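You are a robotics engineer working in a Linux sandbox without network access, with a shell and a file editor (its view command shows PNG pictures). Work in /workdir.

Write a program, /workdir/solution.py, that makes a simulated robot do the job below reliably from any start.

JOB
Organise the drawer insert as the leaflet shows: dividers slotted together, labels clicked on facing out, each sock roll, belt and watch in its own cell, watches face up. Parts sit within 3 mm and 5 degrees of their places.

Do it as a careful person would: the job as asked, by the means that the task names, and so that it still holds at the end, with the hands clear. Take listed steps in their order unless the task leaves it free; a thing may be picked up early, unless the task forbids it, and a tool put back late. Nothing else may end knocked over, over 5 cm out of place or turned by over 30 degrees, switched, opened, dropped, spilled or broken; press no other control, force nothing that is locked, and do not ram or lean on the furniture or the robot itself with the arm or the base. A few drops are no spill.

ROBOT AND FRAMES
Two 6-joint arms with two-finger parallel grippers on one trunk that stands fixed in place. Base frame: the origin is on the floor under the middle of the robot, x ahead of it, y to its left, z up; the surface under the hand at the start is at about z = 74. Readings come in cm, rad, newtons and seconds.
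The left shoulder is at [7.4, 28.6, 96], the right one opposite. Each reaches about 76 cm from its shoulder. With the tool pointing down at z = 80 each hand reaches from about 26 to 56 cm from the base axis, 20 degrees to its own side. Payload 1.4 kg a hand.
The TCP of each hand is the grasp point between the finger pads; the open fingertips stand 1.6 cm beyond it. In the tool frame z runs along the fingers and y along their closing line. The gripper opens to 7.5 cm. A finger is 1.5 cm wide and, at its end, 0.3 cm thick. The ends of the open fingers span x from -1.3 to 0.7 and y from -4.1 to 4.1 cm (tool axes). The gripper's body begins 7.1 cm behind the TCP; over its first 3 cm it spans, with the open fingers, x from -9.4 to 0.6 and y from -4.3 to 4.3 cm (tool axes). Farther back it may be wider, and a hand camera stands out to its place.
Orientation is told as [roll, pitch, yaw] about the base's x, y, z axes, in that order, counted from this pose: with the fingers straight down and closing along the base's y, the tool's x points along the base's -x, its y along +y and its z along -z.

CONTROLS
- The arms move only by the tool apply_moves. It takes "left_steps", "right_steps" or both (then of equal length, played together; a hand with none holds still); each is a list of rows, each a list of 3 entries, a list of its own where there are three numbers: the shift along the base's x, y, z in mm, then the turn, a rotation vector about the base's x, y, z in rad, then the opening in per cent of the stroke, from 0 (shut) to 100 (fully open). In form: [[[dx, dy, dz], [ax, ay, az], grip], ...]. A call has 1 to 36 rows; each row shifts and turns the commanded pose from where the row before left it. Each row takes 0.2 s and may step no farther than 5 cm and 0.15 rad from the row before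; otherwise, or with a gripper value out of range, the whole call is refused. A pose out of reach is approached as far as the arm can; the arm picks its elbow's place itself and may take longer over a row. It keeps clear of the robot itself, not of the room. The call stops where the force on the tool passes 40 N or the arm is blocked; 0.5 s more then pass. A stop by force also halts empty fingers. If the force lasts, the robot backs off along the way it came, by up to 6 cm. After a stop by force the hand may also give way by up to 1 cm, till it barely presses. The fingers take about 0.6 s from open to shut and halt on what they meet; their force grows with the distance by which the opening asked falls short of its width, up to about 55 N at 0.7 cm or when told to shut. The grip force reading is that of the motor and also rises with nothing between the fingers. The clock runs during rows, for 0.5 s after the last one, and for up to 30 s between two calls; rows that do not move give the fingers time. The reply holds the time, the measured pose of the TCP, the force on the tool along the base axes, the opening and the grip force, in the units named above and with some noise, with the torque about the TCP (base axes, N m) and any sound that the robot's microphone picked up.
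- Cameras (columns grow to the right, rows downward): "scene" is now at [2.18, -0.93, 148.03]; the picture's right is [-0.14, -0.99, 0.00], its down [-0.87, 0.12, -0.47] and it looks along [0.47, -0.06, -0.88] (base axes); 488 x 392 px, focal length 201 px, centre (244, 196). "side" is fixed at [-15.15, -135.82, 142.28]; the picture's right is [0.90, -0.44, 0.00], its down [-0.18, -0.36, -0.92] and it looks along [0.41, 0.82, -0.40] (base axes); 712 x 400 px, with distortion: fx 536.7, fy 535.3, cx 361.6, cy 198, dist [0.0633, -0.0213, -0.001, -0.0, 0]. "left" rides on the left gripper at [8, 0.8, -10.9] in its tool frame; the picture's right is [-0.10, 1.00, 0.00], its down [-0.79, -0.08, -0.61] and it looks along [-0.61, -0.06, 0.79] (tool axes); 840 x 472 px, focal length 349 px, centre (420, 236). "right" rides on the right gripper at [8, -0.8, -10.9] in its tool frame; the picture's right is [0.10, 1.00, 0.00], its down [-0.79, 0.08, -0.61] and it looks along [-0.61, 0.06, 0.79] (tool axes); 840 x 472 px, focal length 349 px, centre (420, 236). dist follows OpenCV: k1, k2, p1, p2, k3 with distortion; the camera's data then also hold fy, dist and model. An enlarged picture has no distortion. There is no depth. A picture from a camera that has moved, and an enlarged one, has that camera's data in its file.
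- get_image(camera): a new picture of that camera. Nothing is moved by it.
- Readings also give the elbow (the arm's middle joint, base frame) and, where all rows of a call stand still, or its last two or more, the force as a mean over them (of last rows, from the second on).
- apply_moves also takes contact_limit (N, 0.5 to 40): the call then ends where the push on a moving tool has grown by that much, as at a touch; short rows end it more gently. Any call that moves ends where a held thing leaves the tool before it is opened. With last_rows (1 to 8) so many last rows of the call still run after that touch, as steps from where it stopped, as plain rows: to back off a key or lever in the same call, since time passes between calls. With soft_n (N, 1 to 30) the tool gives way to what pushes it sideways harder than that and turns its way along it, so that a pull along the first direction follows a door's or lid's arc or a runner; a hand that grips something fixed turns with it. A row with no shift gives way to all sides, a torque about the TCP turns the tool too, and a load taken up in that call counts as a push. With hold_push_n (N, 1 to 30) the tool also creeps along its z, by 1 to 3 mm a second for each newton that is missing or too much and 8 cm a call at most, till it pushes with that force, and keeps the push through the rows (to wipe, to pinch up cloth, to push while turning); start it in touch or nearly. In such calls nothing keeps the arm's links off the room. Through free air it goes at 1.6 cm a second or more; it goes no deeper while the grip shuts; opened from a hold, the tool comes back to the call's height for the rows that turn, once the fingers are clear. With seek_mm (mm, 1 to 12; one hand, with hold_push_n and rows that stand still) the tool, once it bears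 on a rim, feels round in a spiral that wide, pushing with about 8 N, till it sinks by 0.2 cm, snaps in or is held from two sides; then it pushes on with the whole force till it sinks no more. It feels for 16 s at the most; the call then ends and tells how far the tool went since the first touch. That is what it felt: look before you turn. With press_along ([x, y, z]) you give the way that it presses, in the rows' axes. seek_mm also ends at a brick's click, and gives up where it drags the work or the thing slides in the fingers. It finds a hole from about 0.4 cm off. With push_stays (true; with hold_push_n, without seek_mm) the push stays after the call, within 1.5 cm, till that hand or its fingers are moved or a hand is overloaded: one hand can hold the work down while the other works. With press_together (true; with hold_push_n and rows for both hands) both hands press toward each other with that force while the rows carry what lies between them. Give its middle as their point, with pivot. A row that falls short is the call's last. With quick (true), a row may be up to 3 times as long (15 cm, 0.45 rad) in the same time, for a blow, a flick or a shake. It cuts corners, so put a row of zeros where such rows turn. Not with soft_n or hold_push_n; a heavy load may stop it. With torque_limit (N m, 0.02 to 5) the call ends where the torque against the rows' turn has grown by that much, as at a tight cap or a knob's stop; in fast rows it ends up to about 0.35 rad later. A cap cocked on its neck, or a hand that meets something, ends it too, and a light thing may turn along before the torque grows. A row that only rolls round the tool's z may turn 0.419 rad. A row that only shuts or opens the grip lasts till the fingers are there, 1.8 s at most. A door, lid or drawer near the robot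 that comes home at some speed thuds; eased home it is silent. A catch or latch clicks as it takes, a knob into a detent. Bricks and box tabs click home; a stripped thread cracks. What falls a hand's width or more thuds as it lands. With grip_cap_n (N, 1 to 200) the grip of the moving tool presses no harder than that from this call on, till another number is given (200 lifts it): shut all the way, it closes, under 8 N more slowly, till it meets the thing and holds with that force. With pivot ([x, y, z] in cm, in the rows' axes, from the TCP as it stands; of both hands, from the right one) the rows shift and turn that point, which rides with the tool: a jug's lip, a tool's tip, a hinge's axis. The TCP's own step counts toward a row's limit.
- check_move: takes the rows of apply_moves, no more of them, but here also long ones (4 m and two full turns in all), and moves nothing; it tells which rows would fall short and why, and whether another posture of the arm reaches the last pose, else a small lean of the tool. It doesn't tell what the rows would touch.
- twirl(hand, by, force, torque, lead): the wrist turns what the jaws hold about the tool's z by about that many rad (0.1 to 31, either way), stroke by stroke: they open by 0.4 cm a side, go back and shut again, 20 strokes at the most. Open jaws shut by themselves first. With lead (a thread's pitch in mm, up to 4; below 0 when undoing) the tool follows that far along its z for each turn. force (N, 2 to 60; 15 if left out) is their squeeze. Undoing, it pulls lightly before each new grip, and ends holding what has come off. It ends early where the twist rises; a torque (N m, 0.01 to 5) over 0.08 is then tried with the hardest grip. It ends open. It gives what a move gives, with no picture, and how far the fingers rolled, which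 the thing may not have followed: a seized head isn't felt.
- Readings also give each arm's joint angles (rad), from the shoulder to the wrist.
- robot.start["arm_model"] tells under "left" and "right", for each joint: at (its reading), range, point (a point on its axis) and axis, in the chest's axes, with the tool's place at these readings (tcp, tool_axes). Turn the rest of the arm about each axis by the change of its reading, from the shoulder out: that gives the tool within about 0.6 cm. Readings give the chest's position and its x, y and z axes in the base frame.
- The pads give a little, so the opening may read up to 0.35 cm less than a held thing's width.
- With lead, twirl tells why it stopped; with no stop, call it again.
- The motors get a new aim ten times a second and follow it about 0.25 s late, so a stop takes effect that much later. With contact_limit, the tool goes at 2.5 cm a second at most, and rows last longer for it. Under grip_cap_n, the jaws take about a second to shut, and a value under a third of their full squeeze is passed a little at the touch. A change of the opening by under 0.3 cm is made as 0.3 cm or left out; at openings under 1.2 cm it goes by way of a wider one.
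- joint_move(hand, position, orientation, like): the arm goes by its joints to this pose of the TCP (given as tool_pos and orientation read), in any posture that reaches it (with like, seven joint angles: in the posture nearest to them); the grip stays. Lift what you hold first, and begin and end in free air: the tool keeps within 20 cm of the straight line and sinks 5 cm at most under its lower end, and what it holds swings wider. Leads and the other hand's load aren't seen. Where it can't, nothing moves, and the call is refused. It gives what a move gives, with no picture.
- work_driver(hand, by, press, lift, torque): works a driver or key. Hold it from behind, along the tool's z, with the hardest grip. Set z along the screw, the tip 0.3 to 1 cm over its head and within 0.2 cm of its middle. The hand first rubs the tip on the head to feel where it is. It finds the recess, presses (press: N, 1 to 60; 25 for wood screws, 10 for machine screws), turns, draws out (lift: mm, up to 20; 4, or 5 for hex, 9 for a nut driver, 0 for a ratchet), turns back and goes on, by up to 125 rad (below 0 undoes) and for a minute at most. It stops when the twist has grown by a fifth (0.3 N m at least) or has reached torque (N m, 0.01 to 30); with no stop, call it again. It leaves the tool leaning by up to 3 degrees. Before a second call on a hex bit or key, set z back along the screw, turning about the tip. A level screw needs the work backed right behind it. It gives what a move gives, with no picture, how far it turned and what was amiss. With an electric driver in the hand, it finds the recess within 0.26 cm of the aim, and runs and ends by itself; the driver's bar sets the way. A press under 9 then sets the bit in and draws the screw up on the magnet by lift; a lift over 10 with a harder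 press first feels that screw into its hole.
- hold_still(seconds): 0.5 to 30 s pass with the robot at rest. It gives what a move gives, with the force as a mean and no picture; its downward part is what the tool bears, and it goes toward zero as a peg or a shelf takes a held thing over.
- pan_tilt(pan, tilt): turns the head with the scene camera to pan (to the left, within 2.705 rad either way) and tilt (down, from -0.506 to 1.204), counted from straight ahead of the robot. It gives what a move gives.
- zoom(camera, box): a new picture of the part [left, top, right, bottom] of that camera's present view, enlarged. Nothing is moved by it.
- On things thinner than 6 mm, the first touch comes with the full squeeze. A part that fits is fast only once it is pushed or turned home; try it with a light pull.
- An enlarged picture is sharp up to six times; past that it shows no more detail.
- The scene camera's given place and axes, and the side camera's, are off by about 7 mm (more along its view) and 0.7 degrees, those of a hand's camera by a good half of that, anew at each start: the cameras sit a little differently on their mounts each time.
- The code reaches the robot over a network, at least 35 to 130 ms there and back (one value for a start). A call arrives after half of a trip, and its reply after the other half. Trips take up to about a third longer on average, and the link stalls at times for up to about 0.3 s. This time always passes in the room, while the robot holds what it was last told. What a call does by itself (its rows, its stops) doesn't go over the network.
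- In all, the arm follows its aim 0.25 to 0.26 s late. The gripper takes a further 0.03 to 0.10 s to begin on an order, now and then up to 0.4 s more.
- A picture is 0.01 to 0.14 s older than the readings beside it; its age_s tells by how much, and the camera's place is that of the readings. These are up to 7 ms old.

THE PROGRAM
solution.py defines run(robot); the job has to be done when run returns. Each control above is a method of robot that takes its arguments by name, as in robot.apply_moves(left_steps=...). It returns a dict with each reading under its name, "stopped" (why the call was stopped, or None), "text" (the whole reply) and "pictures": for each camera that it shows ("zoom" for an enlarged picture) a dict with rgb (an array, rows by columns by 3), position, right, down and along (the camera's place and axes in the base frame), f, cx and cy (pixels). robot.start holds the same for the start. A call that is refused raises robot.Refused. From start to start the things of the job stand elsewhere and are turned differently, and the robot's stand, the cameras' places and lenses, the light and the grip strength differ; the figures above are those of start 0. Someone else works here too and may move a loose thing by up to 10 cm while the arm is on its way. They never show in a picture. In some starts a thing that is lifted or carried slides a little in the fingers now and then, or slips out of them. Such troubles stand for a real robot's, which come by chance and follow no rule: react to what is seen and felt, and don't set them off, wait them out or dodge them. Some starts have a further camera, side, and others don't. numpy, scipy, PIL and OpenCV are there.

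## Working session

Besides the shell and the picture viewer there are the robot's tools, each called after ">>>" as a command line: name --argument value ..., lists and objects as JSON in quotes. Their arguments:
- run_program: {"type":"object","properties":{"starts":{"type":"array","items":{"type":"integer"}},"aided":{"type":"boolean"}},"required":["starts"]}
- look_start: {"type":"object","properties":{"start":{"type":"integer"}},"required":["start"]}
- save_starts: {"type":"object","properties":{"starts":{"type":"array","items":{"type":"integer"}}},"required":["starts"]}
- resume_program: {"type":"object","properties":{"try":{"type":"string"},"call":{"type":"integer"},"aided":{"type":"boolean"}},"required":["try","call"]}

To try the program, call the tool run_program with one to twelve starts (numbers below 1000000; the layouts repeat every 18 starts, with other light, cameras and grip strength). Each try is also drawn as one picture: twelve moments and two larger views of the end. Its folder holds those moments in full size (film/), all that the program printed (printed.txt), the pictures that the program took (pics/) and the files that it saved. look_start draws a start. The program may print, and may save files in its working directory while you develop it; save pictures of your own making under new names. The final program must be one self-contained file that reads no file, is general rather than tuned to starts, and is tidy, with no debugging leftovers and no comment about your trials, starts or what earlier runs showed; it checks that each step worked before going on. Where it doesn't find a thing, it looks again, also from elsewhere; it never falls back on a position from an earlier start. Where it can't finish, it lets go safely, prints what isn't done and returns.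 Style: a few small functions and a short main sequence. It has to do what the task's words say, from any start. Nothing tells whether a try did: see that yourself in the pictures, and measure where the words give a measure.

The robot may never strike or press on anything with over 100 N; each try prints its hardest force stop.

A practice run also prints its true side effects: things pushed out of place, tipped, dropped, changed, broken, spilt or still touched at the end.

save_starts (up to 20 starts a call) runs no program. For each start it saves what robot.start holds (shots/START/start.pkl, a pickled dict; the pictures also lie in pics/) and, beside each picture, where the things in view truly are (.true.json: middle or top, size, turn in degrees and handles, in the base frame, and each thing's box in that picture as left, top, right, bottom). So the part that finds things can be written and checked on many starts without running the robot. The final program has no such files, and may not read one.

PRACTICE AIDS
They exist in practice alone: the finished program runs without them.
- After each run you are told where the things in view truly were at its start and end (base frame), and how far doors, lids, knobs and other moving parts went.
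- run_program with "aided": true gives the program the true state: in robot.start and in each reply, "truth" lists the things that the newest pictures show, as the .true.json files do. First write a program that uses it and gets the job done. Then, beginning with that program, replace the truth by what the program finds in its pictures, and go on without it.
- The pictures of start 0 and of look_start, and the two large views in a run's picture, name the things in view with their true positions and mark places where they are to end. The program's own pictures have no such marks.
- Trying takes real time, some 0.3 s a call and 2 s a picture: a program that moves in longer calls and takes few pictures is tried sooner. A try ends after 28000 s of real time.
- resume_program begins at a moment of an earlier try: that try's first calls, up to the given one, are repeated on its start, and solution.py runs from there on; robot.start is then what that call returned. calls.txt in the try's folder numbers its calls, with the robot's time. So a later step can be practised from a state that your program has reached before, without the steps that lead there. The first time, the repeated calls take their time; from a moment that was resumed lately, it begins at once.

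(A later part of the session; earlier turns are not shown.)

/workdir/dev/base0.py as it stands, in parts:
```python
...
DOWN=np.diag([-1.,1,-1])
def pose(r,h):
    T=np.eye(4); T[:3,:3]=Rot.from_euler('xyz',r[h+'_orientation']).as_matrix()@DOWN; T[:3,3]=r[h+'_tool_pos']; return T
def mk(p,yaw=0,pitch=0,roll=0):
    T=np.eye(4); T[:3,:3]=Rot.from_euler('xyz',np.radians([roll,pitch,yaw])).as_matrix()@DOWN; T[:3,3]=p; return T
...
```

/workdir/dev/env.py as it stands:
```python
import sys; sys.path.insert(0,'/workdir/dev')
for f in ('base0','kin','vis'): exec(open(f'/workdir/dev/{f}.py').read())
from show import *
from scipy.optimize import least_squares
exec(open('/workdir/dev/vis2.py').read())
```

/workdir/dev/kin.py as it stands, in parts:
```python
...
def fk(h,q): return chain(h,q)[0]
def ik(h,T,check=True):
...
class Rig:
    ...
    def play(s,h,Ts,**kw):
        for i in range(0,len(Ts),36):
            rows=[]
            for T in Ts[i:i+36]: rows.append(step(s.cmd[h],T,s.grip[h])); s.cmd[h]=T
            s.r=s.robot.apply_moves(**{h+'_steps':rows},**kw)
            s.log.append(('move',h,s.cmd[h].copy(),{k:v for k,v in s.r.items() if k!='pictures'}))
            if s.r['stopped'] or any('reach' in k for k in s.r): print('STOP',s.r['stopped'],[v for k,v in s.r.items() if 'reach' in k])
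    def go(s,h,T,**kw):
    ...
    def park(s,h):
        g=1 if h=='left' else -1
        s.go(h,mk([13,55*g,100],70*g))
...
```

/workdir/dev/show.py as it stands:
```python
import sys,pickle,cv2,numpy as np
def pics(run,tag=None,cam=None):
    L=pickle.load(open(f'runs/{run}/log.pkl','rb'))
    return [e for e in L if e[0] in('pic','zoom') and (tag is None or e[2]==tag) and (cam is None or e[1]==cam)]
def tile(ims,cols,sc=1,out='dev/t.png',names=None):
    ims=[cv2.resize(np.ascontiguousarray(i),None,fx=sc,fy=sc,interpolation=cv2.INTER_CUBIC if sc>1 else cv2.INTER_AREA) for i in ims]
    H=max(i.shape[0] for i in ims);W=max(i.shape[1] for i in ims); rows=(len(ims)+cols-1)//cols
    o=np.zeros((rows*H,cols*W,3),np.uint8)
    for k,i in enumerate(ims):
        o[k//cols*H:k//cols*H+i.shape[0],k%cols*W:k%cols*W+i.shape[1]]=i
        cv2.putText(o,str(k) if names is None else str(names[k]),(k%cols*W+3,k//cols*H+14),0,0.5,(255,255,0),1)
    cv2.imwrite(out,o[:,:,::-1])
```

View /workdir/dev/t.png

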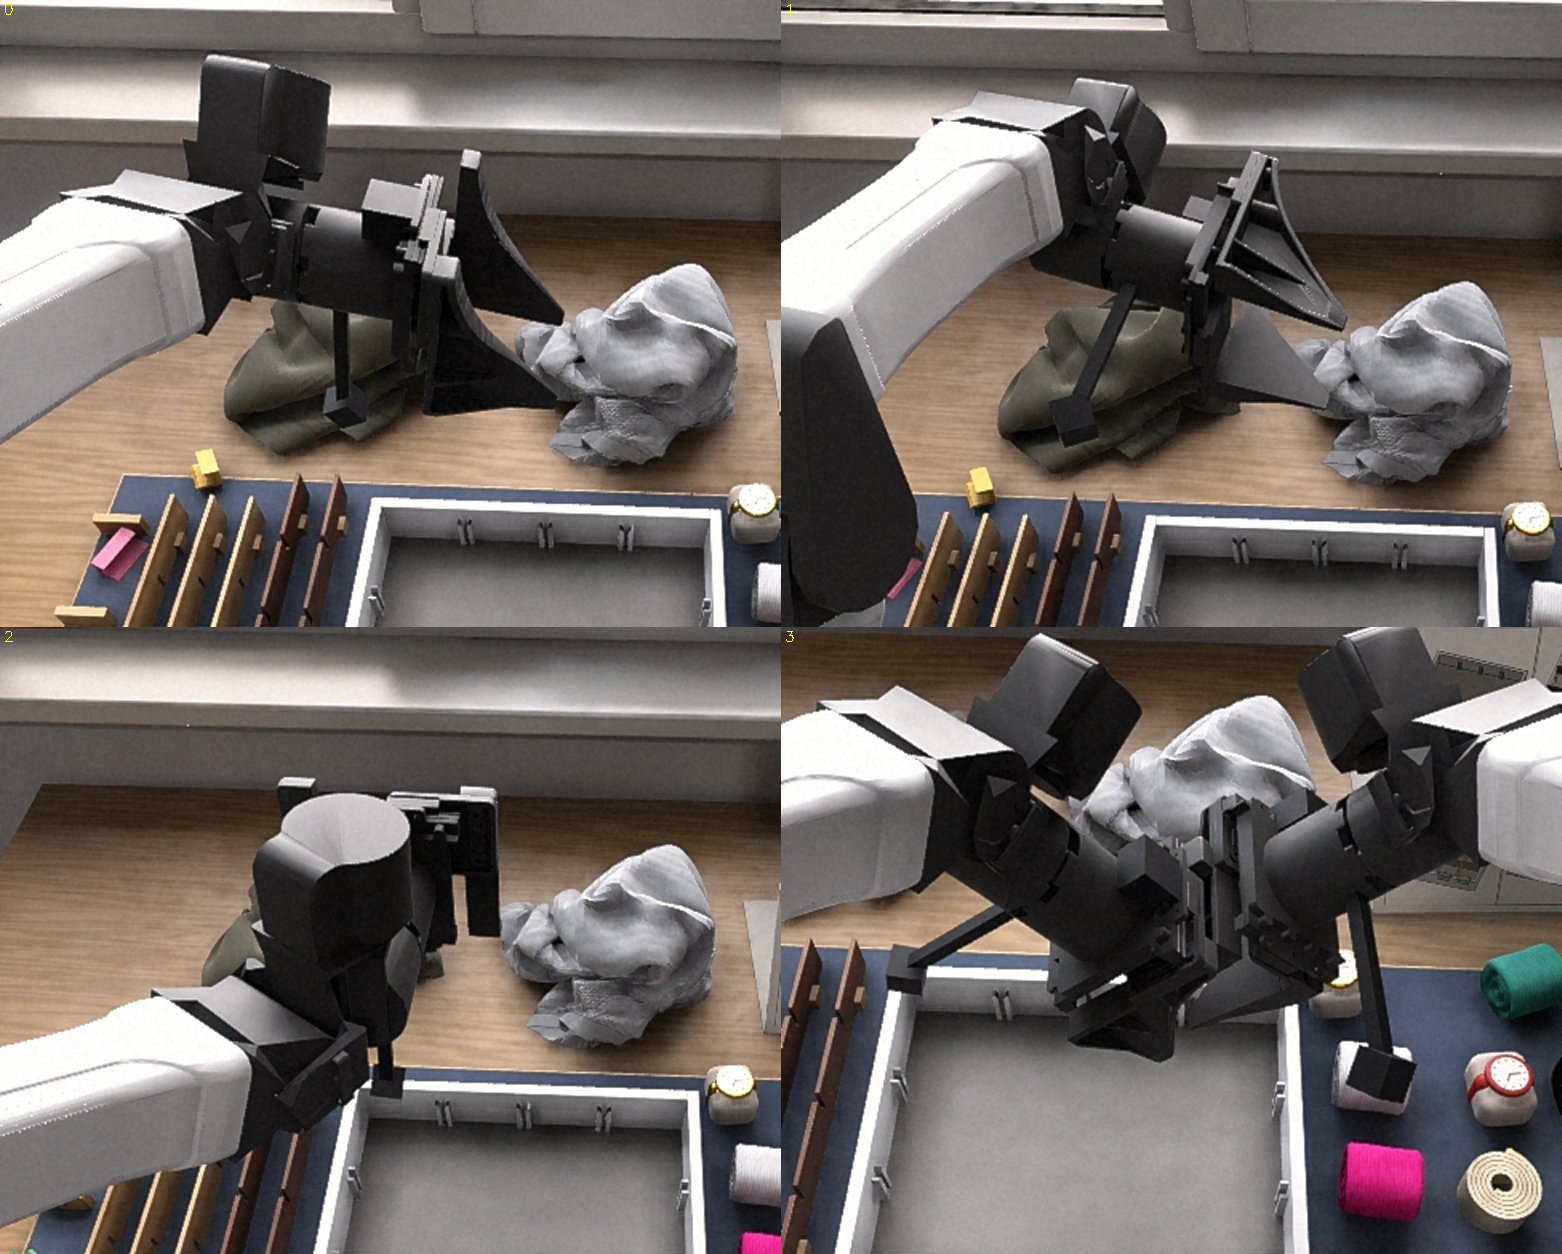

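View /workdir/dev/t2.png

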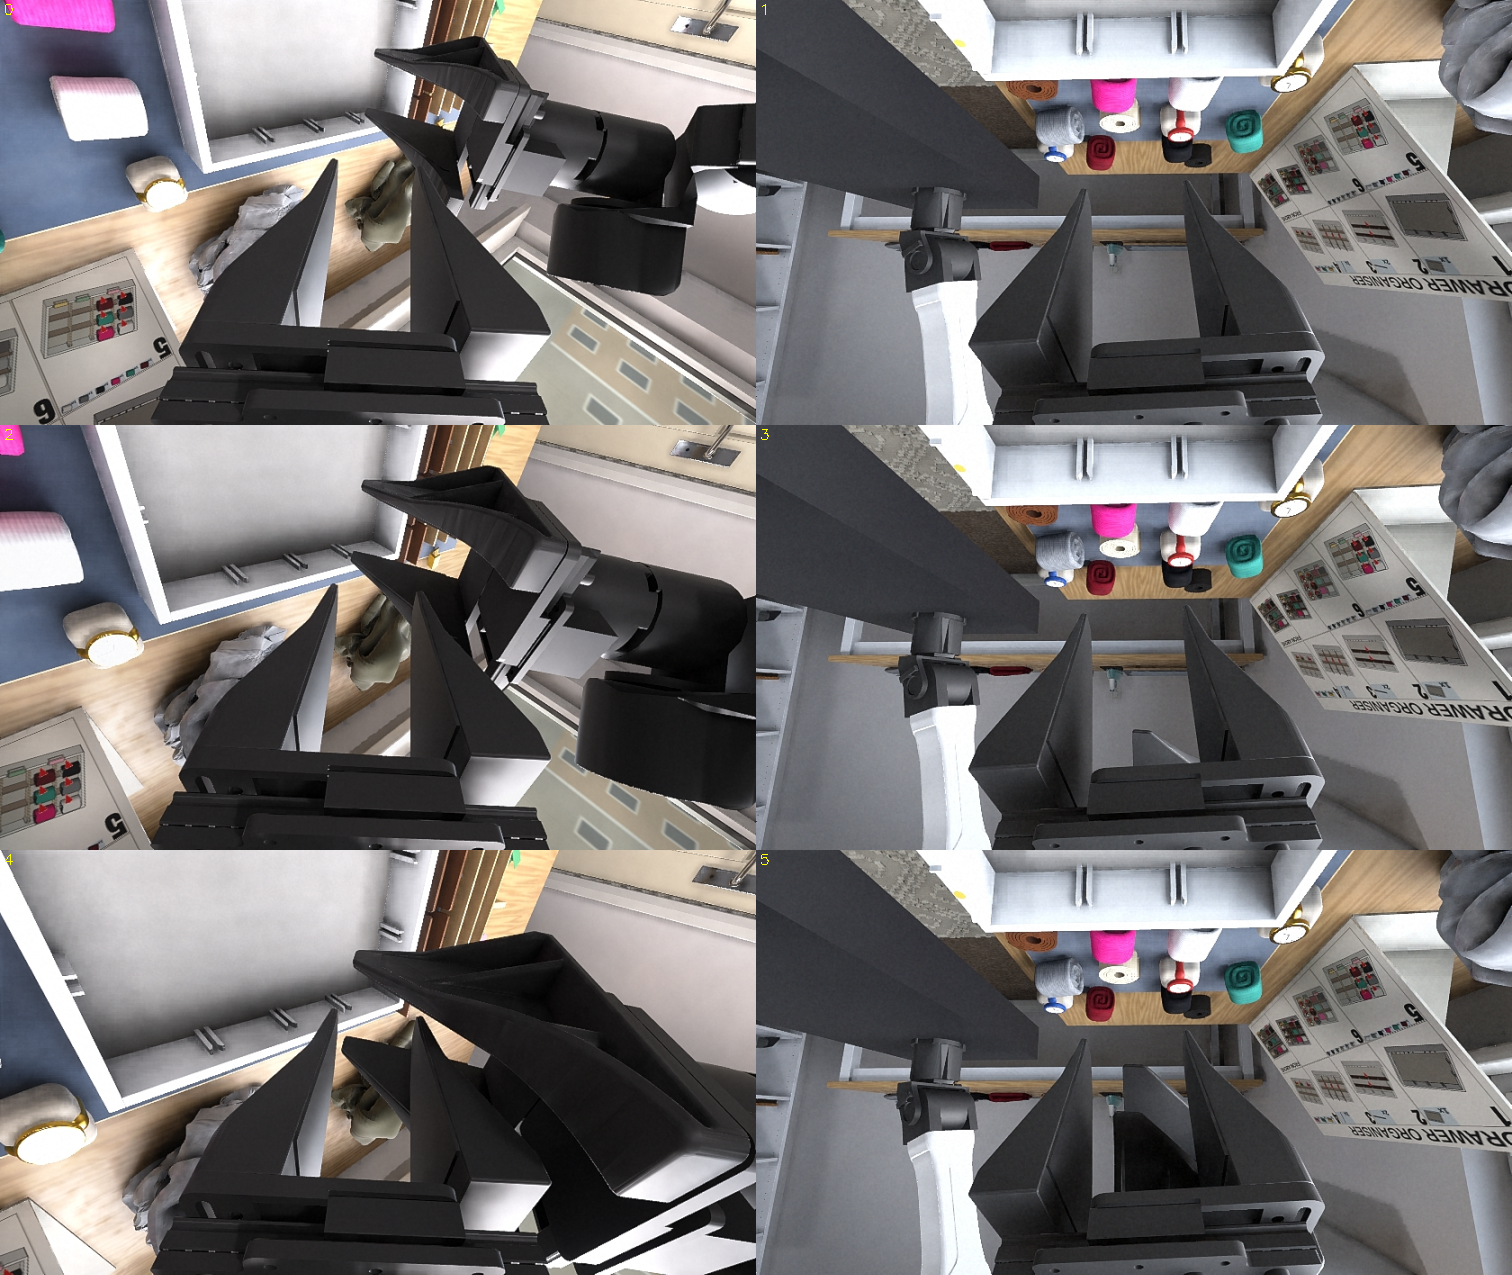

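```bash
cd /workdir; cat > dev/e5.py <<'E'
def run(robot):
    R=Rig(robot); h='left'
    R.park('right'); T=mk([40,12,92],-60); R.go(h,T); q0=ik(h,T); out={}
    mq=lambda: np.degrees(ik(h,pose(R.r,h),False)-q0)
    A=[]
    for a in list(np.arange(0,2.01,.1))+list(np.arange(2,-2.01,-.1))+list(np.arange(-2,2.01,.1)):
        R.play(h,[fk(h,q0+np.radians(a))]); A.append(np.r_[a,mq()])
    out['stair']=np.array(A); rng=np.random.default_rng(0)
    def seq(name,f,n=8):
        A=[]
        for k in range(n):
            R.play(h,[fk(h,q0+np.radians(rng.uniform(-1.5,1.5,6)))]); off=0.05*k
            R.play(h,[fk(h,q0+np.radians(off+x*np.array([.5,1,1,.8,.7,.6]))) for x in f]); A.append(mq()-off)
        out[name]=np.array(A)
    seq('runup_fast',[-2.5,-2.5,0])
    seq('runup_slow',[-2.5,-2.5,-1.5,-1,-.7,-.45,-.25,-.1,0])
    seq('dither1',[x*(-1)**i for i,x in enumerate(np.linspace(2.4,0,16))])
    seq('dither2',[x*(-1)**(i//2) for i,x in enumerate(np.linspace(1.8,0,24))])
    pickle.dump(out,open('out.pkl','wb'))
E
cat dev/base0.py dev/kin.py dev/e5.py > solution.py
cat > dev/t1.py <<'E'
exec(open('dev/env.py').read())
L=pickle.load(open('runs/007_start8/log.pkl','rb'))
P=[e for e in L if e[0] in('pic','zoom')]
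tile([p[3]['rgb'] for p in P if p[2]=='labz'],3,0.75,'dev/t.png')
tile([p[3]['rgb'] for p in P if p[2]=='ribz'],3,0.75,'dev/t2.png')
E
python3 dev/t1.py
```

```text
(no output)
```

>>> run_program --starts '[8]'

```text
start 8: the program crashed; ended at 94 s after 106 calls; force stops 0; side effects: none; picture: runs/008_start8/film.png
truly, at the start (base frame, cm): drawer insert middle [35.5, 6.0, 78.0], turned -90.0 degrees; long divider middle [37.5, 26.5, 76.8], turned 0.0 degrees; long divider middle [37.5, 30.3, 76.8], turned 0.0 degrees; short divider middle [37.5, 34.1, 76.8], turned 0.0 degrees; short divider middle [37.5, 37.9, 76.8], turned 0.0 degrees; short divider middle [37.5, 41.7, 76.8], turned 0.0 degrees; sock roll middle [41.9, -16.0, 77.2], turned -96.0 degrees; sock roll middle [24.6, -26.9, 77.2], turned 15.0 degrees; sock roll middle [41.9, -33.6, 77.2], turned -84.0 degrees; sock roll middle [33.2, -16.0, 77.2], turned -96.0 degrees; sock roll middle [51.5, -29.4, 77.2], turned 112.0 degrees; sock roll middle [28.9, -37.3, 77.2], turned -101.0 degrees; coiled belt middle [47.1, -43.5, 75.5], turned 95.0 degrees; coiled belt middle [24.5, -16.0, 76.3], turned 20.0 degrees; coiled belt middle [33.2, -24.8, 76.3], turned 130.0 degrees; padded watch middle [50.9, -13.7, 77.0], turned -173.0 degrees
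truly, at the end (base frame, cm): drawer insert middle [35.5, 6.0, 78.0], turned -90.0 degrees; long divider middle [37.5, 26.5, 76.8], turned 0.0 degrees; long divider middle [37.5, 30.3, 76.8], turned 0.0 degrees; short divider middle [37.5, 34.1, 76.8], turned 0.0 degrees; short divider middle [37.5, 37.9, 76.8], turned 0.0 degrees; short divider middle [37.5, 41.7, 76.8], turned 0.0 degrees; sock roll middle [41.9, -16.0, 77.2], turned -96.0 degrees; sock roll middle [24.6, -26.9, 77.2], turned 15.0 degrees; sock roll middle [41.9, -33.6, 77.2], turned -84.0 degrees; sock roll middle [33.2, -16.0, 77.2], turned -96.0 degrees; sock roll middle [51.5, -29.4, 77.2], turned 112.0 degrees; sock roll middle [28.9, -37.3, 77.2], turned -101.0 degrees; coiled belt middle [47.1, -43.5, 75.5], turned 95.0 degrees; coiled belt middle [24.5, -16.0, 76.3], turned 20.0 degrees; coiled belt middle [33.2, -24.8, 76.3], turned 130.0 degrees; padded watch middle [50.9, -13.7, 77.0], turned -173.0 degrees
Traceback (most recent call last):
  File "solution.py", line 97, in run
    seq('runup_fast',[-2.5,-2.5,0])
    ~~~^^^^^^^^^^^^^^^^^^^^^^^^^^^^
  File "solution.py", line 94, in seq
    R.play(h,[fk(h,q0+np.radians(rng.uniform(-1.5,1.5,6)))]); off=0.05*k
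    ~~~~~~^^^^^^^^^^^^^^^^^^^^^^^^^^^^^^^^^^^^^^^^^^^^^^^^^^
  File "solution.py", line 62, in play
    s.r=s.robot.apply_moves(**{h+'_steps':rows},**kw)
        ~~~~~~~~~~~~~~~~~~~^^^^^^^^^^^^^^^^^^^^^^^^^^
Refused: row 1 steps farther than a row can; nothing moved
```

View /workdir/dev/t.png

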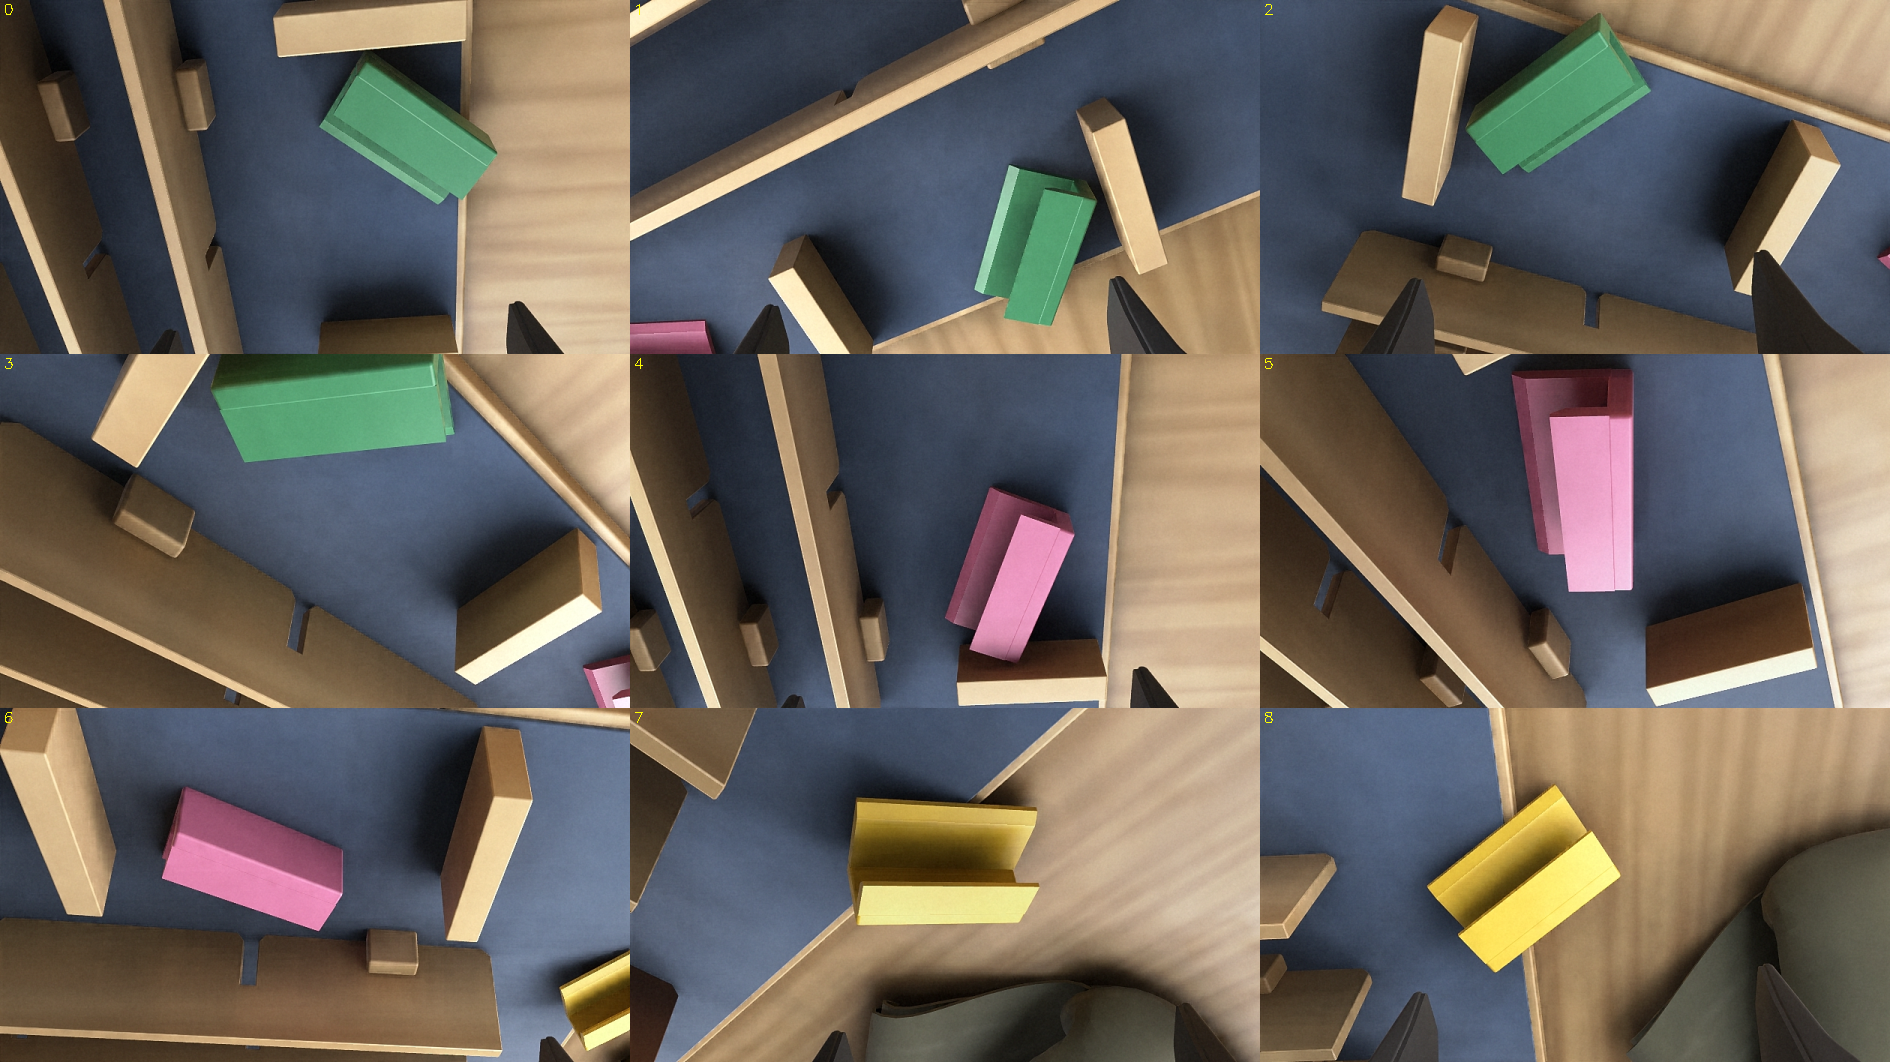

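View /workdir/dev/t2.png

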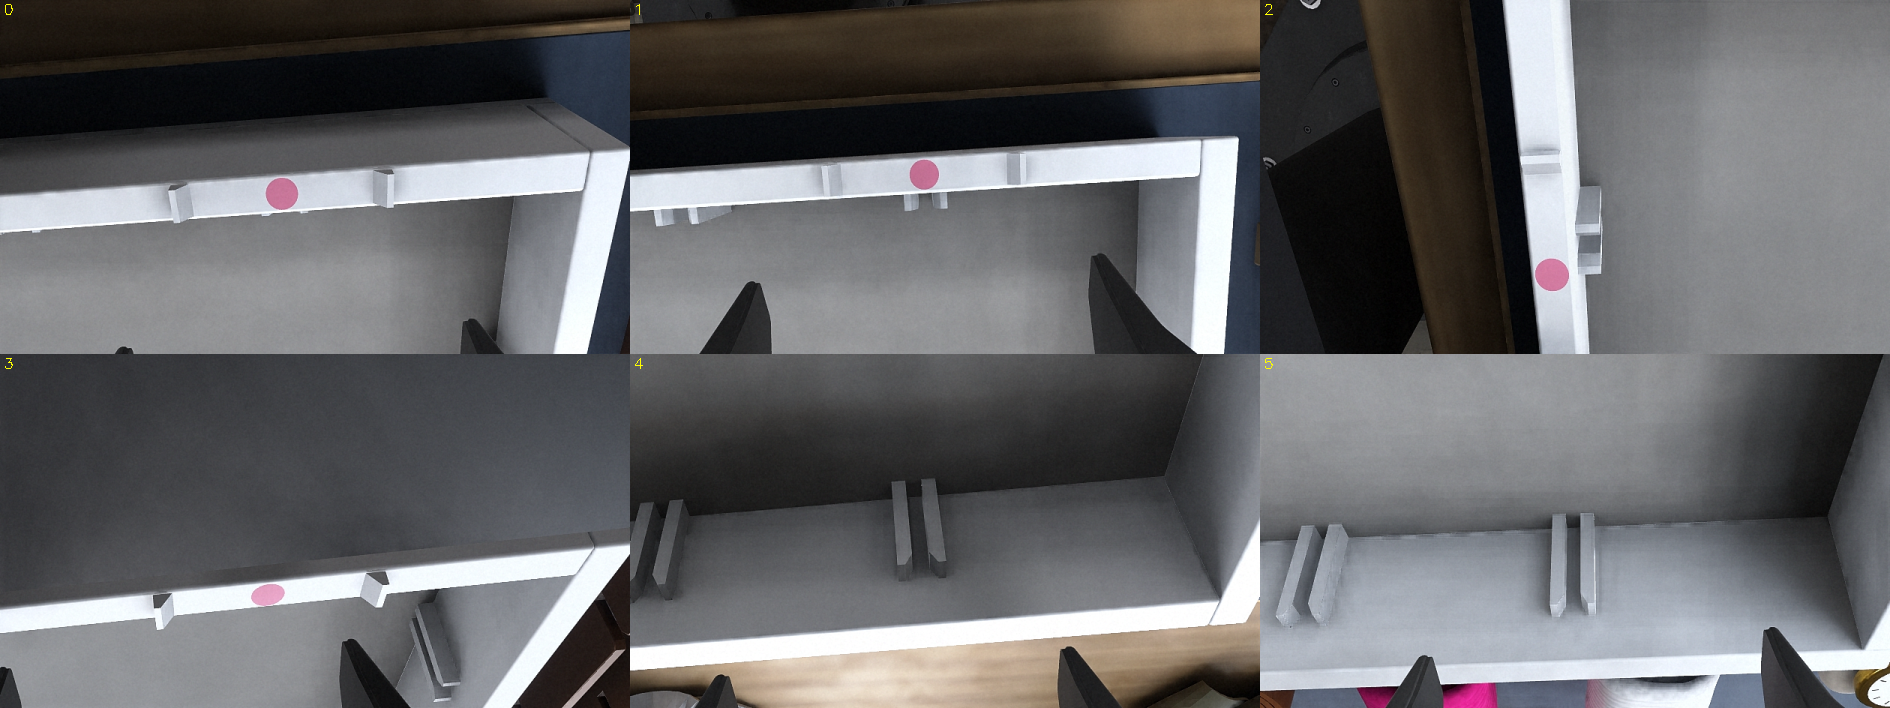

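```bash
cd /workdir; sed -i 's/R.play(h,\[fk(h,q0+np.radians(rng.uniform(-1.5,1.5,6)))\])/R.play(h,[fk(h,q0),fk(h,q0+np.radians(rng.uniform(-1.5,1.5,6)))])/; s/for x in f\]); A/for x in [0]+f]); A/; s/np.linspace(2.4,0,16)/np.linspace(1.9,0,16)/' dev/e5.py; cat dev/base0.py dev/kin.py dev/e5.py > solution.py
```

```text
(no output)
```

>>> run_program --starts '[8]'

```text
start 8: the program crashed; ended at 144 s after 139 calls; force stops 0; side effects: none; picture: runs/009_start8/film.png
truly, at the start (base frame, cm): drawer insert middle [35.5, 6.0, 78.0], turned -90.0 degrees; long divider middle [37.5, 26.5, 76.8], turned 0.0 degrees; long divider middle [37.5, 30.3, 76.8], turned 0.0 degrees; short divider middle [37.5, 34.1, 76.8], turned 0.0 degrees; short divider middle [37.5, 37.9, 76.8], turned 0.0 degrees; short divider middle [37.5, 41.7, 76.8], turned 0.0 degrees; sock roll middle [41.9, -16.0, 77.2], turned -96.0 degrees; sock roll middle [24.6, -26.9, 77.2], turned 15.0 degrees; sock roll middle [41.9, -33.6, 77.2], turned -84.0 degrees; sock roll middle [33.2, -16.0, 77.2], turned -96.0 degrees; sock roll middle [51.5, -29.4, 77.2], turned 112.0 degrees; sock roll middle [28.9, -37.3, 77.2], turned -101.0 degrees; coiled belt middle [47.1, -43.5, 75.5], turned 95.0 degrees; coiled belt middle [24.5, -16.0, 76.3], turned 20.0 degrees; coiled belt middle [33.2, -24.8, 76.3], turned 130.0 degrees; padded watch middle [50.9, -13.7, 77.0], turned -173.0 degrees
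truly, at the end (base frame, cm): drawer insert middle [35.5, 6.0, 78.0], turned -90.0 degrees; long divider middle [37.5, 26.5, 76.8], turned 0.0 degrees; long divider middle [37.5, 30.3, 76.8], turned 0.0 degrees; short divider middle [37.5, 34.1, 76.8], turned 0.0 degrees; short divider middle [37.5, 37.9, 76.8], turned 0.0 degrees; short divider middle [37.5, 41.7, 76.8], turned 0.0 degrees; sock roll middle [41.9, -16.0, 77.2], turned -96.0 degrees; sock roll middle [24.6, -26.9, 77.2], turned 15.0 degrees; sock roll middle [41.9, -33.6, 77.2], turned -84.0 degrees; sock roll middle [33.2, -16.0, 77.2], turned -96.0 degrees; sock roll middle [51.5, -29.4, 77.2], turned 112.0 degrees; sock roll middle [28.9, -37.3, 77.2], turned -101.0 degrees; coiled belt middle [47.1, -43.5, 75.5], turned 95.0 degrees; coiled belt middle [24.5, -16.0, 76.3], turned 20.0 degrees; coiled belt middle [33.2, -24.8, 76.3], turned 130.0 degrees; padded watch middle [50.9, -13.7, 77.0], turned -173.0 degrees
Traceback (most recent call last):
  File "solution.py", line 99, in run
    seq('dither1',[x*(-1)**i for i,x in enumerate(np.linspace(1.9,0,16))])
    ~~~^^^^^^^^^^^^^^^^^^^^^^^^^^^^^^^^^^^^^^^^^^^^^^^^^^^^^^^^^^^^^^^^^^^
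  File "solution.py", line 95, in seq
    R.play(h,[fk(h,q0+np.radians(off+x*np.array([.5,1,1,.8,.7,.6]))) for x in [0]+f]); A.append(mq()-off)
    ~~~~~~^^^^^^^^^^^^^^^^^^^^^^^^^^^^^^^^^^^^^^^^^^^^^^^^^^^^^^^^^^^^^^^^^^^^^^^^^^^
  File "solution.py", line 62, in play
    s.r=s.robot.apply_moves(**{h+'_steps':rows},**kw)
        ~~~~~~~~~~~~~~~~~~~^^^^^^^^^^^^^^^^^^^^^^^^^^
Refused: row 3 steps farther than a row can; nothing moved
```

```bash
cd /workdir; cat > dev/t1.py <<'E'
exec(open('dev/env.py').read())
o=pickle.load(open('runs/009_start8/out.pkl','rb'))
A=o['stair']; ims=[]
for j in range(6):
    im=np.full((400,400,3),255,np.uint8); P=np.int32(np.c_[200+A[:,0]*90,200-A[:,j+1]*90]); cv2.line(im,(20,380),(380,20),(200,200,200)); cv2.polylines(im,[P],False,(255,0,0))
    for p in P: cv2.circle(im,tuple(map(int,p)),2,(0,0,0),-1)
    ims.append(im)
tile(ims,3)
for k in o:
    if k!='stair': print(k,'mean',o[k].mean(0).round(2),'sd',o[k].std(0).round(2))
E
python3 dev/t1.py
```

```text
Traceback (most recent call last):
  File "/workdir/dev/t1.py", line 2, in <module>
    o=pickle.load(open('runs/009_start8/out.pkl','rb'))
                  ~~~~^^^^^^^^^^^^^^^^^^^^^^^^^^^^^^^^
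FileNotFoundError: [Errno 2] No such file or directory: 'runs/009_start8/out.pkl'
```

View /workdir/dev/t.png

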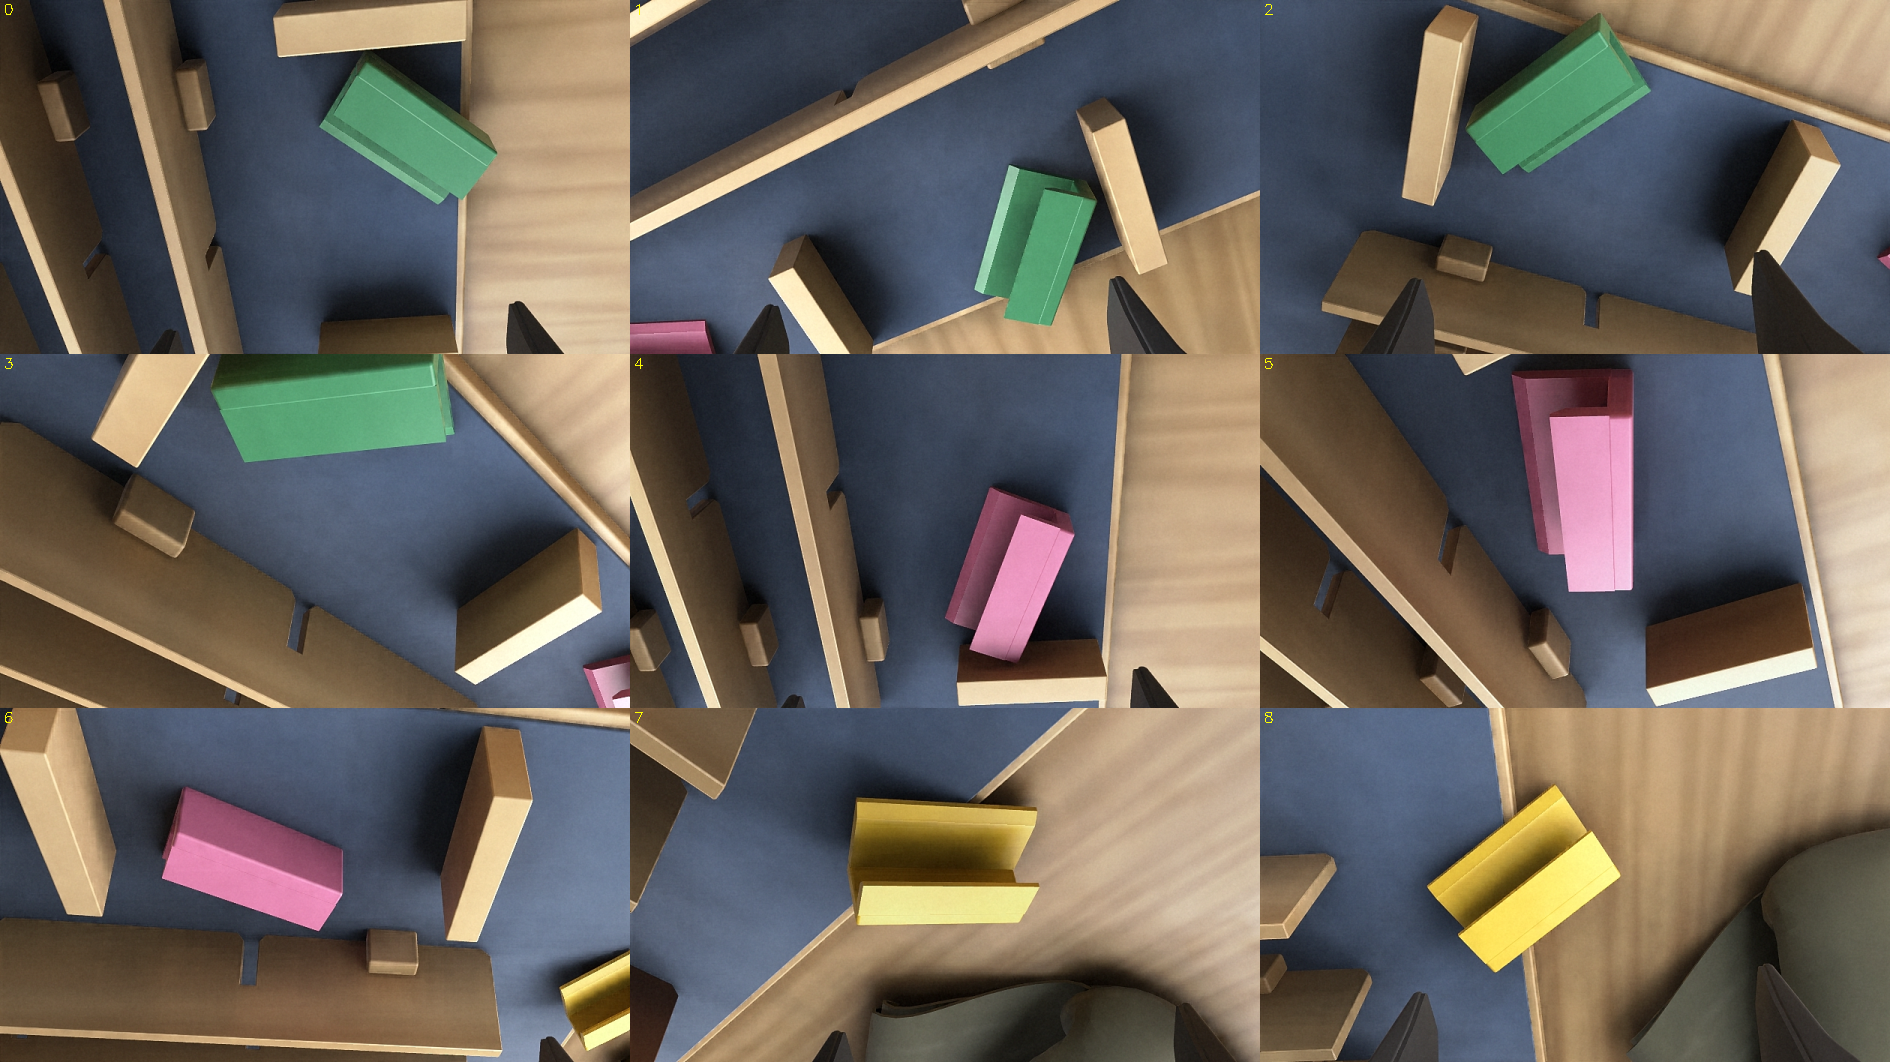

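```bash
cd /workdir; sed -i 's/for x in \[0\]+f\]); A/for x in [0]+f],quick=name[0]=="d"); A/; s/out\[name\]=np.array(A)/out[name]=np.array(A); pickle.dump(out,open("out.pkl","wb"))/' dev/e5.py; cat dev/base0.py dev/kin.py dev/e5.py > solution.py; sed -i 's/009_start8/010_start8/' dev/t1.py
```

```text
(no output)
```

>>> run_program --starts '[8]'

```text
start 8: the program ran to its end; ended at 237 s after 169 calls; force stops 0; side effects: none; picture: runs/010_start8/film.png
truly, at the start (base frame, cm): drawer insert middle [35.5, 6.0, 78.0], turned -90.0 degrees; long divider middle [37.5, 26.5, 76.8], turned 0.0 degrees; long divider middle [37.5, 30.3, 76.8], turned 0.0 degrees; short divider middle [37.5, 34.1, 76.8], turned 0.0 degrees; short divider middle [37.5, 37.9, 76.8], turned 0.0 degrees; short divider middle [37.5, 41.7, 76.8], turned 0.0 degrees; sock roll middle [41.9, -16.0, 77.2], turned -96.0 degrees; sock roll middle [24.6, -26.9, 77.2], turned 15.0 degrees; sock roll middle [41.9, -33.6, 77.2], turned -84.0 degrees; sock roll middle [33.2, -16.0, 77.2], turned -96.0 degrees; sock roll middle [51.5, -29.4, 77.2], turned 112.0 degrees; sock roll middle [28.9, -37.3, 77.2], turned -101.0 degrees; coiled belt middle [47.1, -43.5, 75.5], turned 95.0 degrees; coiled belt middle [24.5, -16.0, 76.3], turned 20.0 degrees; coiled belt middle [33.2, -24.8, 76.3], turned 130.0 degrees; padded watch middle [50.9, -13.7, 77.0], turned -173.0 degrees
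truly, at the end (base frame, cm): drawer insert middle [35.5, 6.0, 78.0], turned -90.0 degrees; long divider middle [37.5, 26.5, 76.8], turned 0.0 degrees; long divider middle [37.5, 30.3, 76.8], turned 0.0 degrees; short divider middle [37.5, 34.1, 76.8], turned 0.0 degrees; short divider middle [37.5, 37.9, 76.8], turned 0.0 degrees; short divider middle [37.5, 41.7, 76.8], turned 0.0 degrees; sock roll middle [41.9, -16.0, 77.2], turned -96.0 degrees; sock roll middle [24.6, -26.9, 77.2], turned 15.0 degrees; sock roll middle [41.9, -33.6, 77.2], turned -84.0 degrees; sock roll middle [33.2, -16.0, 77.2], turned -96.0 degrees; sock roll middle [51.5, -29.4, 77.2], turned 112.0 degrees; sock roll middle [28.9, -37.3, 77.2], turned -101.0 degrees; coiled belt middle [47.1, -43.5, 75.5], turned 95.0 degrees; coiled belt middle [24.5, -16.0, 76.3], turned 20.0 degrees; coiled belt middle [33.2, -24.8, 76.3], turned 130.0 degrees; padded watch middle [50.9, -13.7, 77.0], turned -173.0 degrees
```

```bash
cd /workdir; python3 dev/t1.py
```

```text
runup_fast mean [-0.37 -0.79 -0.74 -0.14 -0.36 -0.48] sd [0.11 0.36 0.5  0.27 0.06 0.08]
runup_slow mean [-0.24 -0.61 -0.26 -0.47 -0.4  -0.42] sd [0.08 0.19 0.29 0.23 0.07 0.17]
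dither1 mean [ 0.12 -0.04  0.05  0.06  0.03 -0.15] sd [0.1  0.17 0.26 0.26 0.05 0.14]
dither2 mean [ 0.02 -0.36  0.87 -0.15 -0.02 -0.07] sd [0.05 0.23 0.2  0.14 0.02 0.12]
```

View /workdir/dev/t.png

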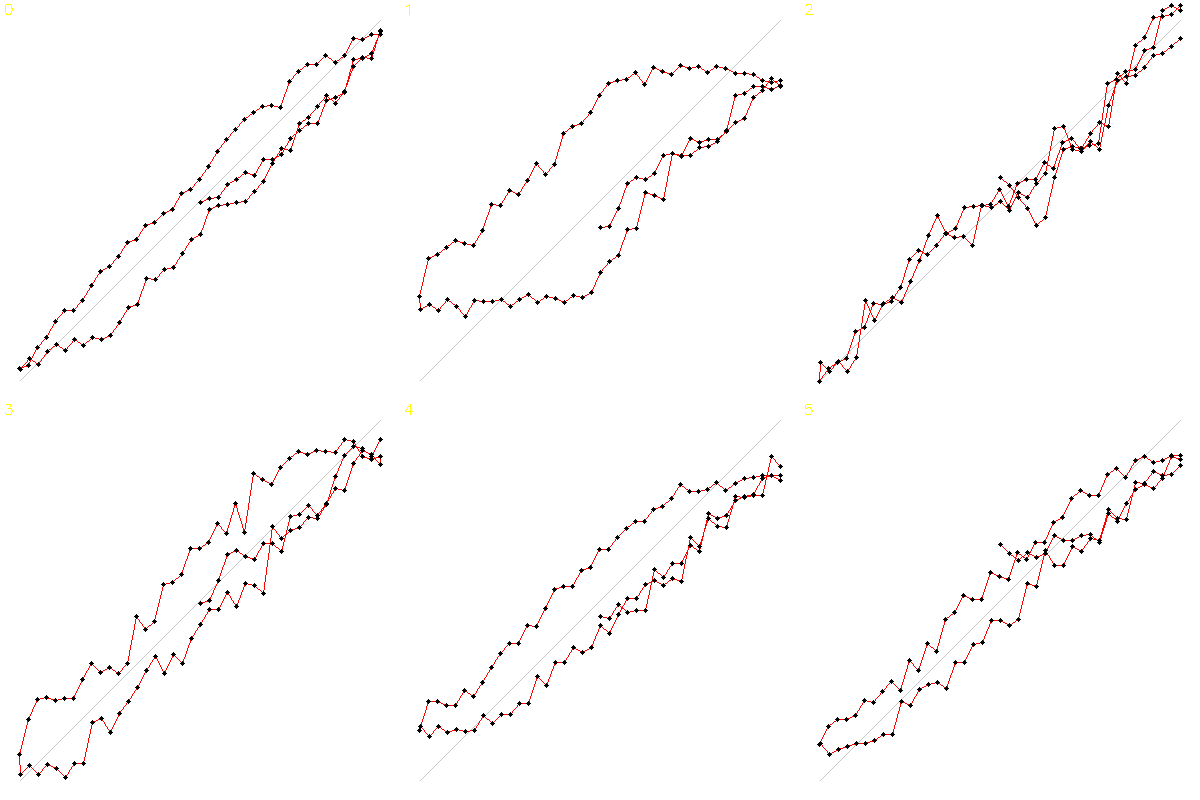

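```bash
cd /workdir; cat > dev/t1.py <<'E'
exec(open('dev/env.py').read())
o=pickle.load(open('runs/010_start8/out.pkl','rb')); h='left'; q0=ik(h,mk([40,12,92],-60))
for k in o:
    if k=='stair': continue
    P=np.array([fk(h,q0+np.radians(a))[:3,3]-fk(h,q0)[:3,3] for a in o[k]])*10; print(k,P.mean(0).round(1),P.std(0).round(1))
print(o['dither1'].round(2)); print(o['runup_slow'].round(2))
E
python3 dev/t1.py
```

```text
runup_fast [ 2.3 -5.2  7.6] [1.5 0.6 1.5]
runup_slow [ 2.  -4.1  4.5] [0.8 0.8 1. ]
dither1 [0.2 1.1 0.1] [0.5 1.  0.9]
dither2 [-2.5  1.6 -1. ] [0.4 0.5 1.2]
[[-0.04  0.04 -0.03 -0.16  0.05  0.17]
 [ 0.06 -0.31  0.43 -0.37  0.02 -0.15]
 [ 0.23 -0.16  0.3   0.07  0.05 -0.31]
 [ 0.24  0.18 -0.31  0.52 -0.01 -0.24]
 [ 0.14 -0.04  0.34 -0.06  0.07 -0.24]
 [ 0.04 -0.04 -0.24 -0.01 -0.   -0.13]
 [ 0.1   0.2   0.02  0.22  0.11 -0.11]
 [ 0.21 -0.17 -0.12  0.26 -0.05 -0.21]]
[[-0.3  -0.85 -0.06 -0.74 -0.34 -0.48]
 [-0.22 -0.35 -0.95 -0.18 -0.48 -0.66]
 [-0.37 -0.72 -0.19 -0.6  -0.38 -0.21]
 [-0.34 -0.69 -0.4  -0.46 -0.3  -0.23]
 [-0.1  -0.64 -0.23 -0.42 -0.38 -0.4 ]
 [-0.23 -0.25 -0.26 -0.06 -0.34 -0.26]
 [-0.21 -0.67  0.02 -0.6  -0.5  -0.5 ]
 [-0.17 -0.72 -0.03 -0.7  -0.45 -0.64]]
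```

```bash
cd /workdir; cat > dev/t1.py <<'E'
exec(open('dev/env.py').read())
o=pickle.load(open('runs/010_start8/out.pkl','rb')); h='left'; q0=ik(h,mk([40,12,92],-60)); A=o['stair']
rpy=lambda T:Rot.from_matrix(T[:3,:3]@DOWN).as_euler('xyz')
C=[fk(h,q0+np.radians(a[0])) for a in A]; M=[fk(h,q0+np.radians(a[1:])) for a in A]
for k in range(80,103): print(k,np.round(rpy(C[k]),4),np.round((rpy(M[k])-rpy(M[k-1]))*1000,0),np.round(C[k][:3,3],2),np.round((M[k][:3,3]-M[k-1][:3,3])*10,1),np.round(A[k,1:]-A[k-1,1:],2))
E
python3 dev/t1.py
```

```text
80 [ 0.002 -0.011 -1.054] [ 0. -2.  3.] [40.08 11.74 92.18] [0.7 0.6 0. ] [ 0.16 -0.02  0.02 -0.1  -0.06  0.02]
81 [ 0.001 -0.005 -1.051] [-2.  5.  7.] [40.04 11.87 92.09] [-0.5  1.5 -0.1] [ 0.15  0.06 -0.03  0.27  0.05  0.24]
82 [ 0.    -0.    -1.047] [0. 9. 1.] [40. 12. 92.] [-0.4  1.5 -1.5] [0.05 0.22 0.07 0.16 0.25 0.  ]
83 [-0.001  0.005 -1.044] [-3.  2.  4.] [39.96 12.13 91.91] [ 0.5  1.6 -0.3] [ 0.28  0.12 -0.1   0.17 -0.1  -0.05]
84 [-0.002  0.011 -1.04 ] [1. 6. 2.] [39.92 12.26 91.82] [-0.4  1.3 -1.1] [0.05 0.06 0.21 0.   0.22 0.07]
85 [-0.003  0.016 -1.037] [-1.  8.  7.] [39.88 12.39 91.73] [-0.6  0.7 -1.5] [ 0.01  0.3  -0.06  0.19  0.17  0.39]
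86 [-0.004  0.022 -1.033] [0. 0. 0.] [39.83 12.51 91.64] [ 0.1  0.2 -0.7] [ 0.03  0.01  0.15 -0.16 -0.   -0.03]
87 [-0.005  0.027 -1.03 ] [-4. 13.  7.] [39.79 12.64 91.56] [-1.6  1.2 -2.7] [0.   0.4  0.11 0.26 0.15 0.4 ]
88 [-0.006  0.033 -1.026] [-3.  7. -1.] [39.75 12.77 91.47] [-1.3  1.9 -1.6] [ 0.11 -0.04  0.5  -0.03  0.04 -0.16]
89 [-0.007  0.038 -1.023] [ 0. -2.  2.] [39.7  12.9  91.38] [0.5 0.4 0.1] [ 0.11 -0.04  0.02 -0.08 -0.05 -0.  ]
90 [-0.007  0.043 -1.02 ] [-7. 16.  7.] [39.66 13.03 91.3 ] [-1.4  2.5 -1.7] [ 0.2   0.51 -0.25  0.74  0.08  0.21]
91 [-0.008  0.049 -1.016] [ 1. -3.  2.] [39.61 13.15 91.21] [1.1 0.6 0.1] [ 0.17 -0.02 -0.03 -0.13 -0.03 -0.06]
92 [-0.009  0.054 -1.013] [6. 7. 2.] [39.57 13.28 91.13] [-0.2  1.4 -0.1] [-0.03 -0.    0.11  0.09  0.49  0.15]
93 [-0.01  0.06 -1.01] [-2.  0.  5.] [39.52 13.41 91.05] [ 0.9  1.5 -0.3] [ 0.31  0.1  -0.09  0.04 -0.1  -0.02]
94 [-0.011  0.065 -1.006] [ 0. 12.  7.] [39.48 13.54 90.96] [-1.9  2.4 -1.6] [0.07 0.01 0.5  0.11 0.31 0.34]
95 [-0.011  0.071 -1.003] [-4.  4.  0.] [39.43 13.66 90.88] [-0.8  1.1 -1.3] [ 0.11  0.05  0.27 -0.01 -0.09 -0.11]
96 [-0.012  0.076 -1.   ] [-3.  5.  2.] [39.38 13.79 90.8 ] [-0.5  1.2 -0.8] [ 0.13  0.13  0.04  0.16 -0.02 -0.01]
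97 [-0.013  0.082 -0.996] [-0. 14.  5.] [39.34 13.92 90.72] [-1.5  1.  -2. ] [-0.1   0.39  0.02  0.31  0.35  0.41]
98 [-0.014  0.087 -0.993] [-3.  5.  2.] [39.29 14.04 90.64] [-0.8  1.4 -0.2] [ 0.13  0.02  0.08  0.23 -0.02 -0.01]
99 [-0.015  0.093 -0.99 ] [-2.  5.  7.] [39.24 14.17 90.56] [-0.2  2.2 -0.8] [0.28 0.07 0.14 0.1  0.02 0.13]
100 [-0.015  0.098 -0.987] [ 0. -0.  1.] [39.19 14.3  90.48] [ 0.3  0.6 -0.1] [ 0.1  -0.    0.02 -0.02  0.   -0.04]
101 [-0.016  0.104 -0.983] [7. 3. 0.] [39.14 14.42 90.41] [0.6 1.  0. ] [-0.01 -0.03  0.08 -0.08  0.43  0.01]
102 [-0.017  0.109 -0.98 ] [-4.  4.  7.] [39.09 14.55 90.33] [-0.4  2.1 -0.4] [ 0.31  0.04  0.09  0.18 -0.1   0.1 ]
```

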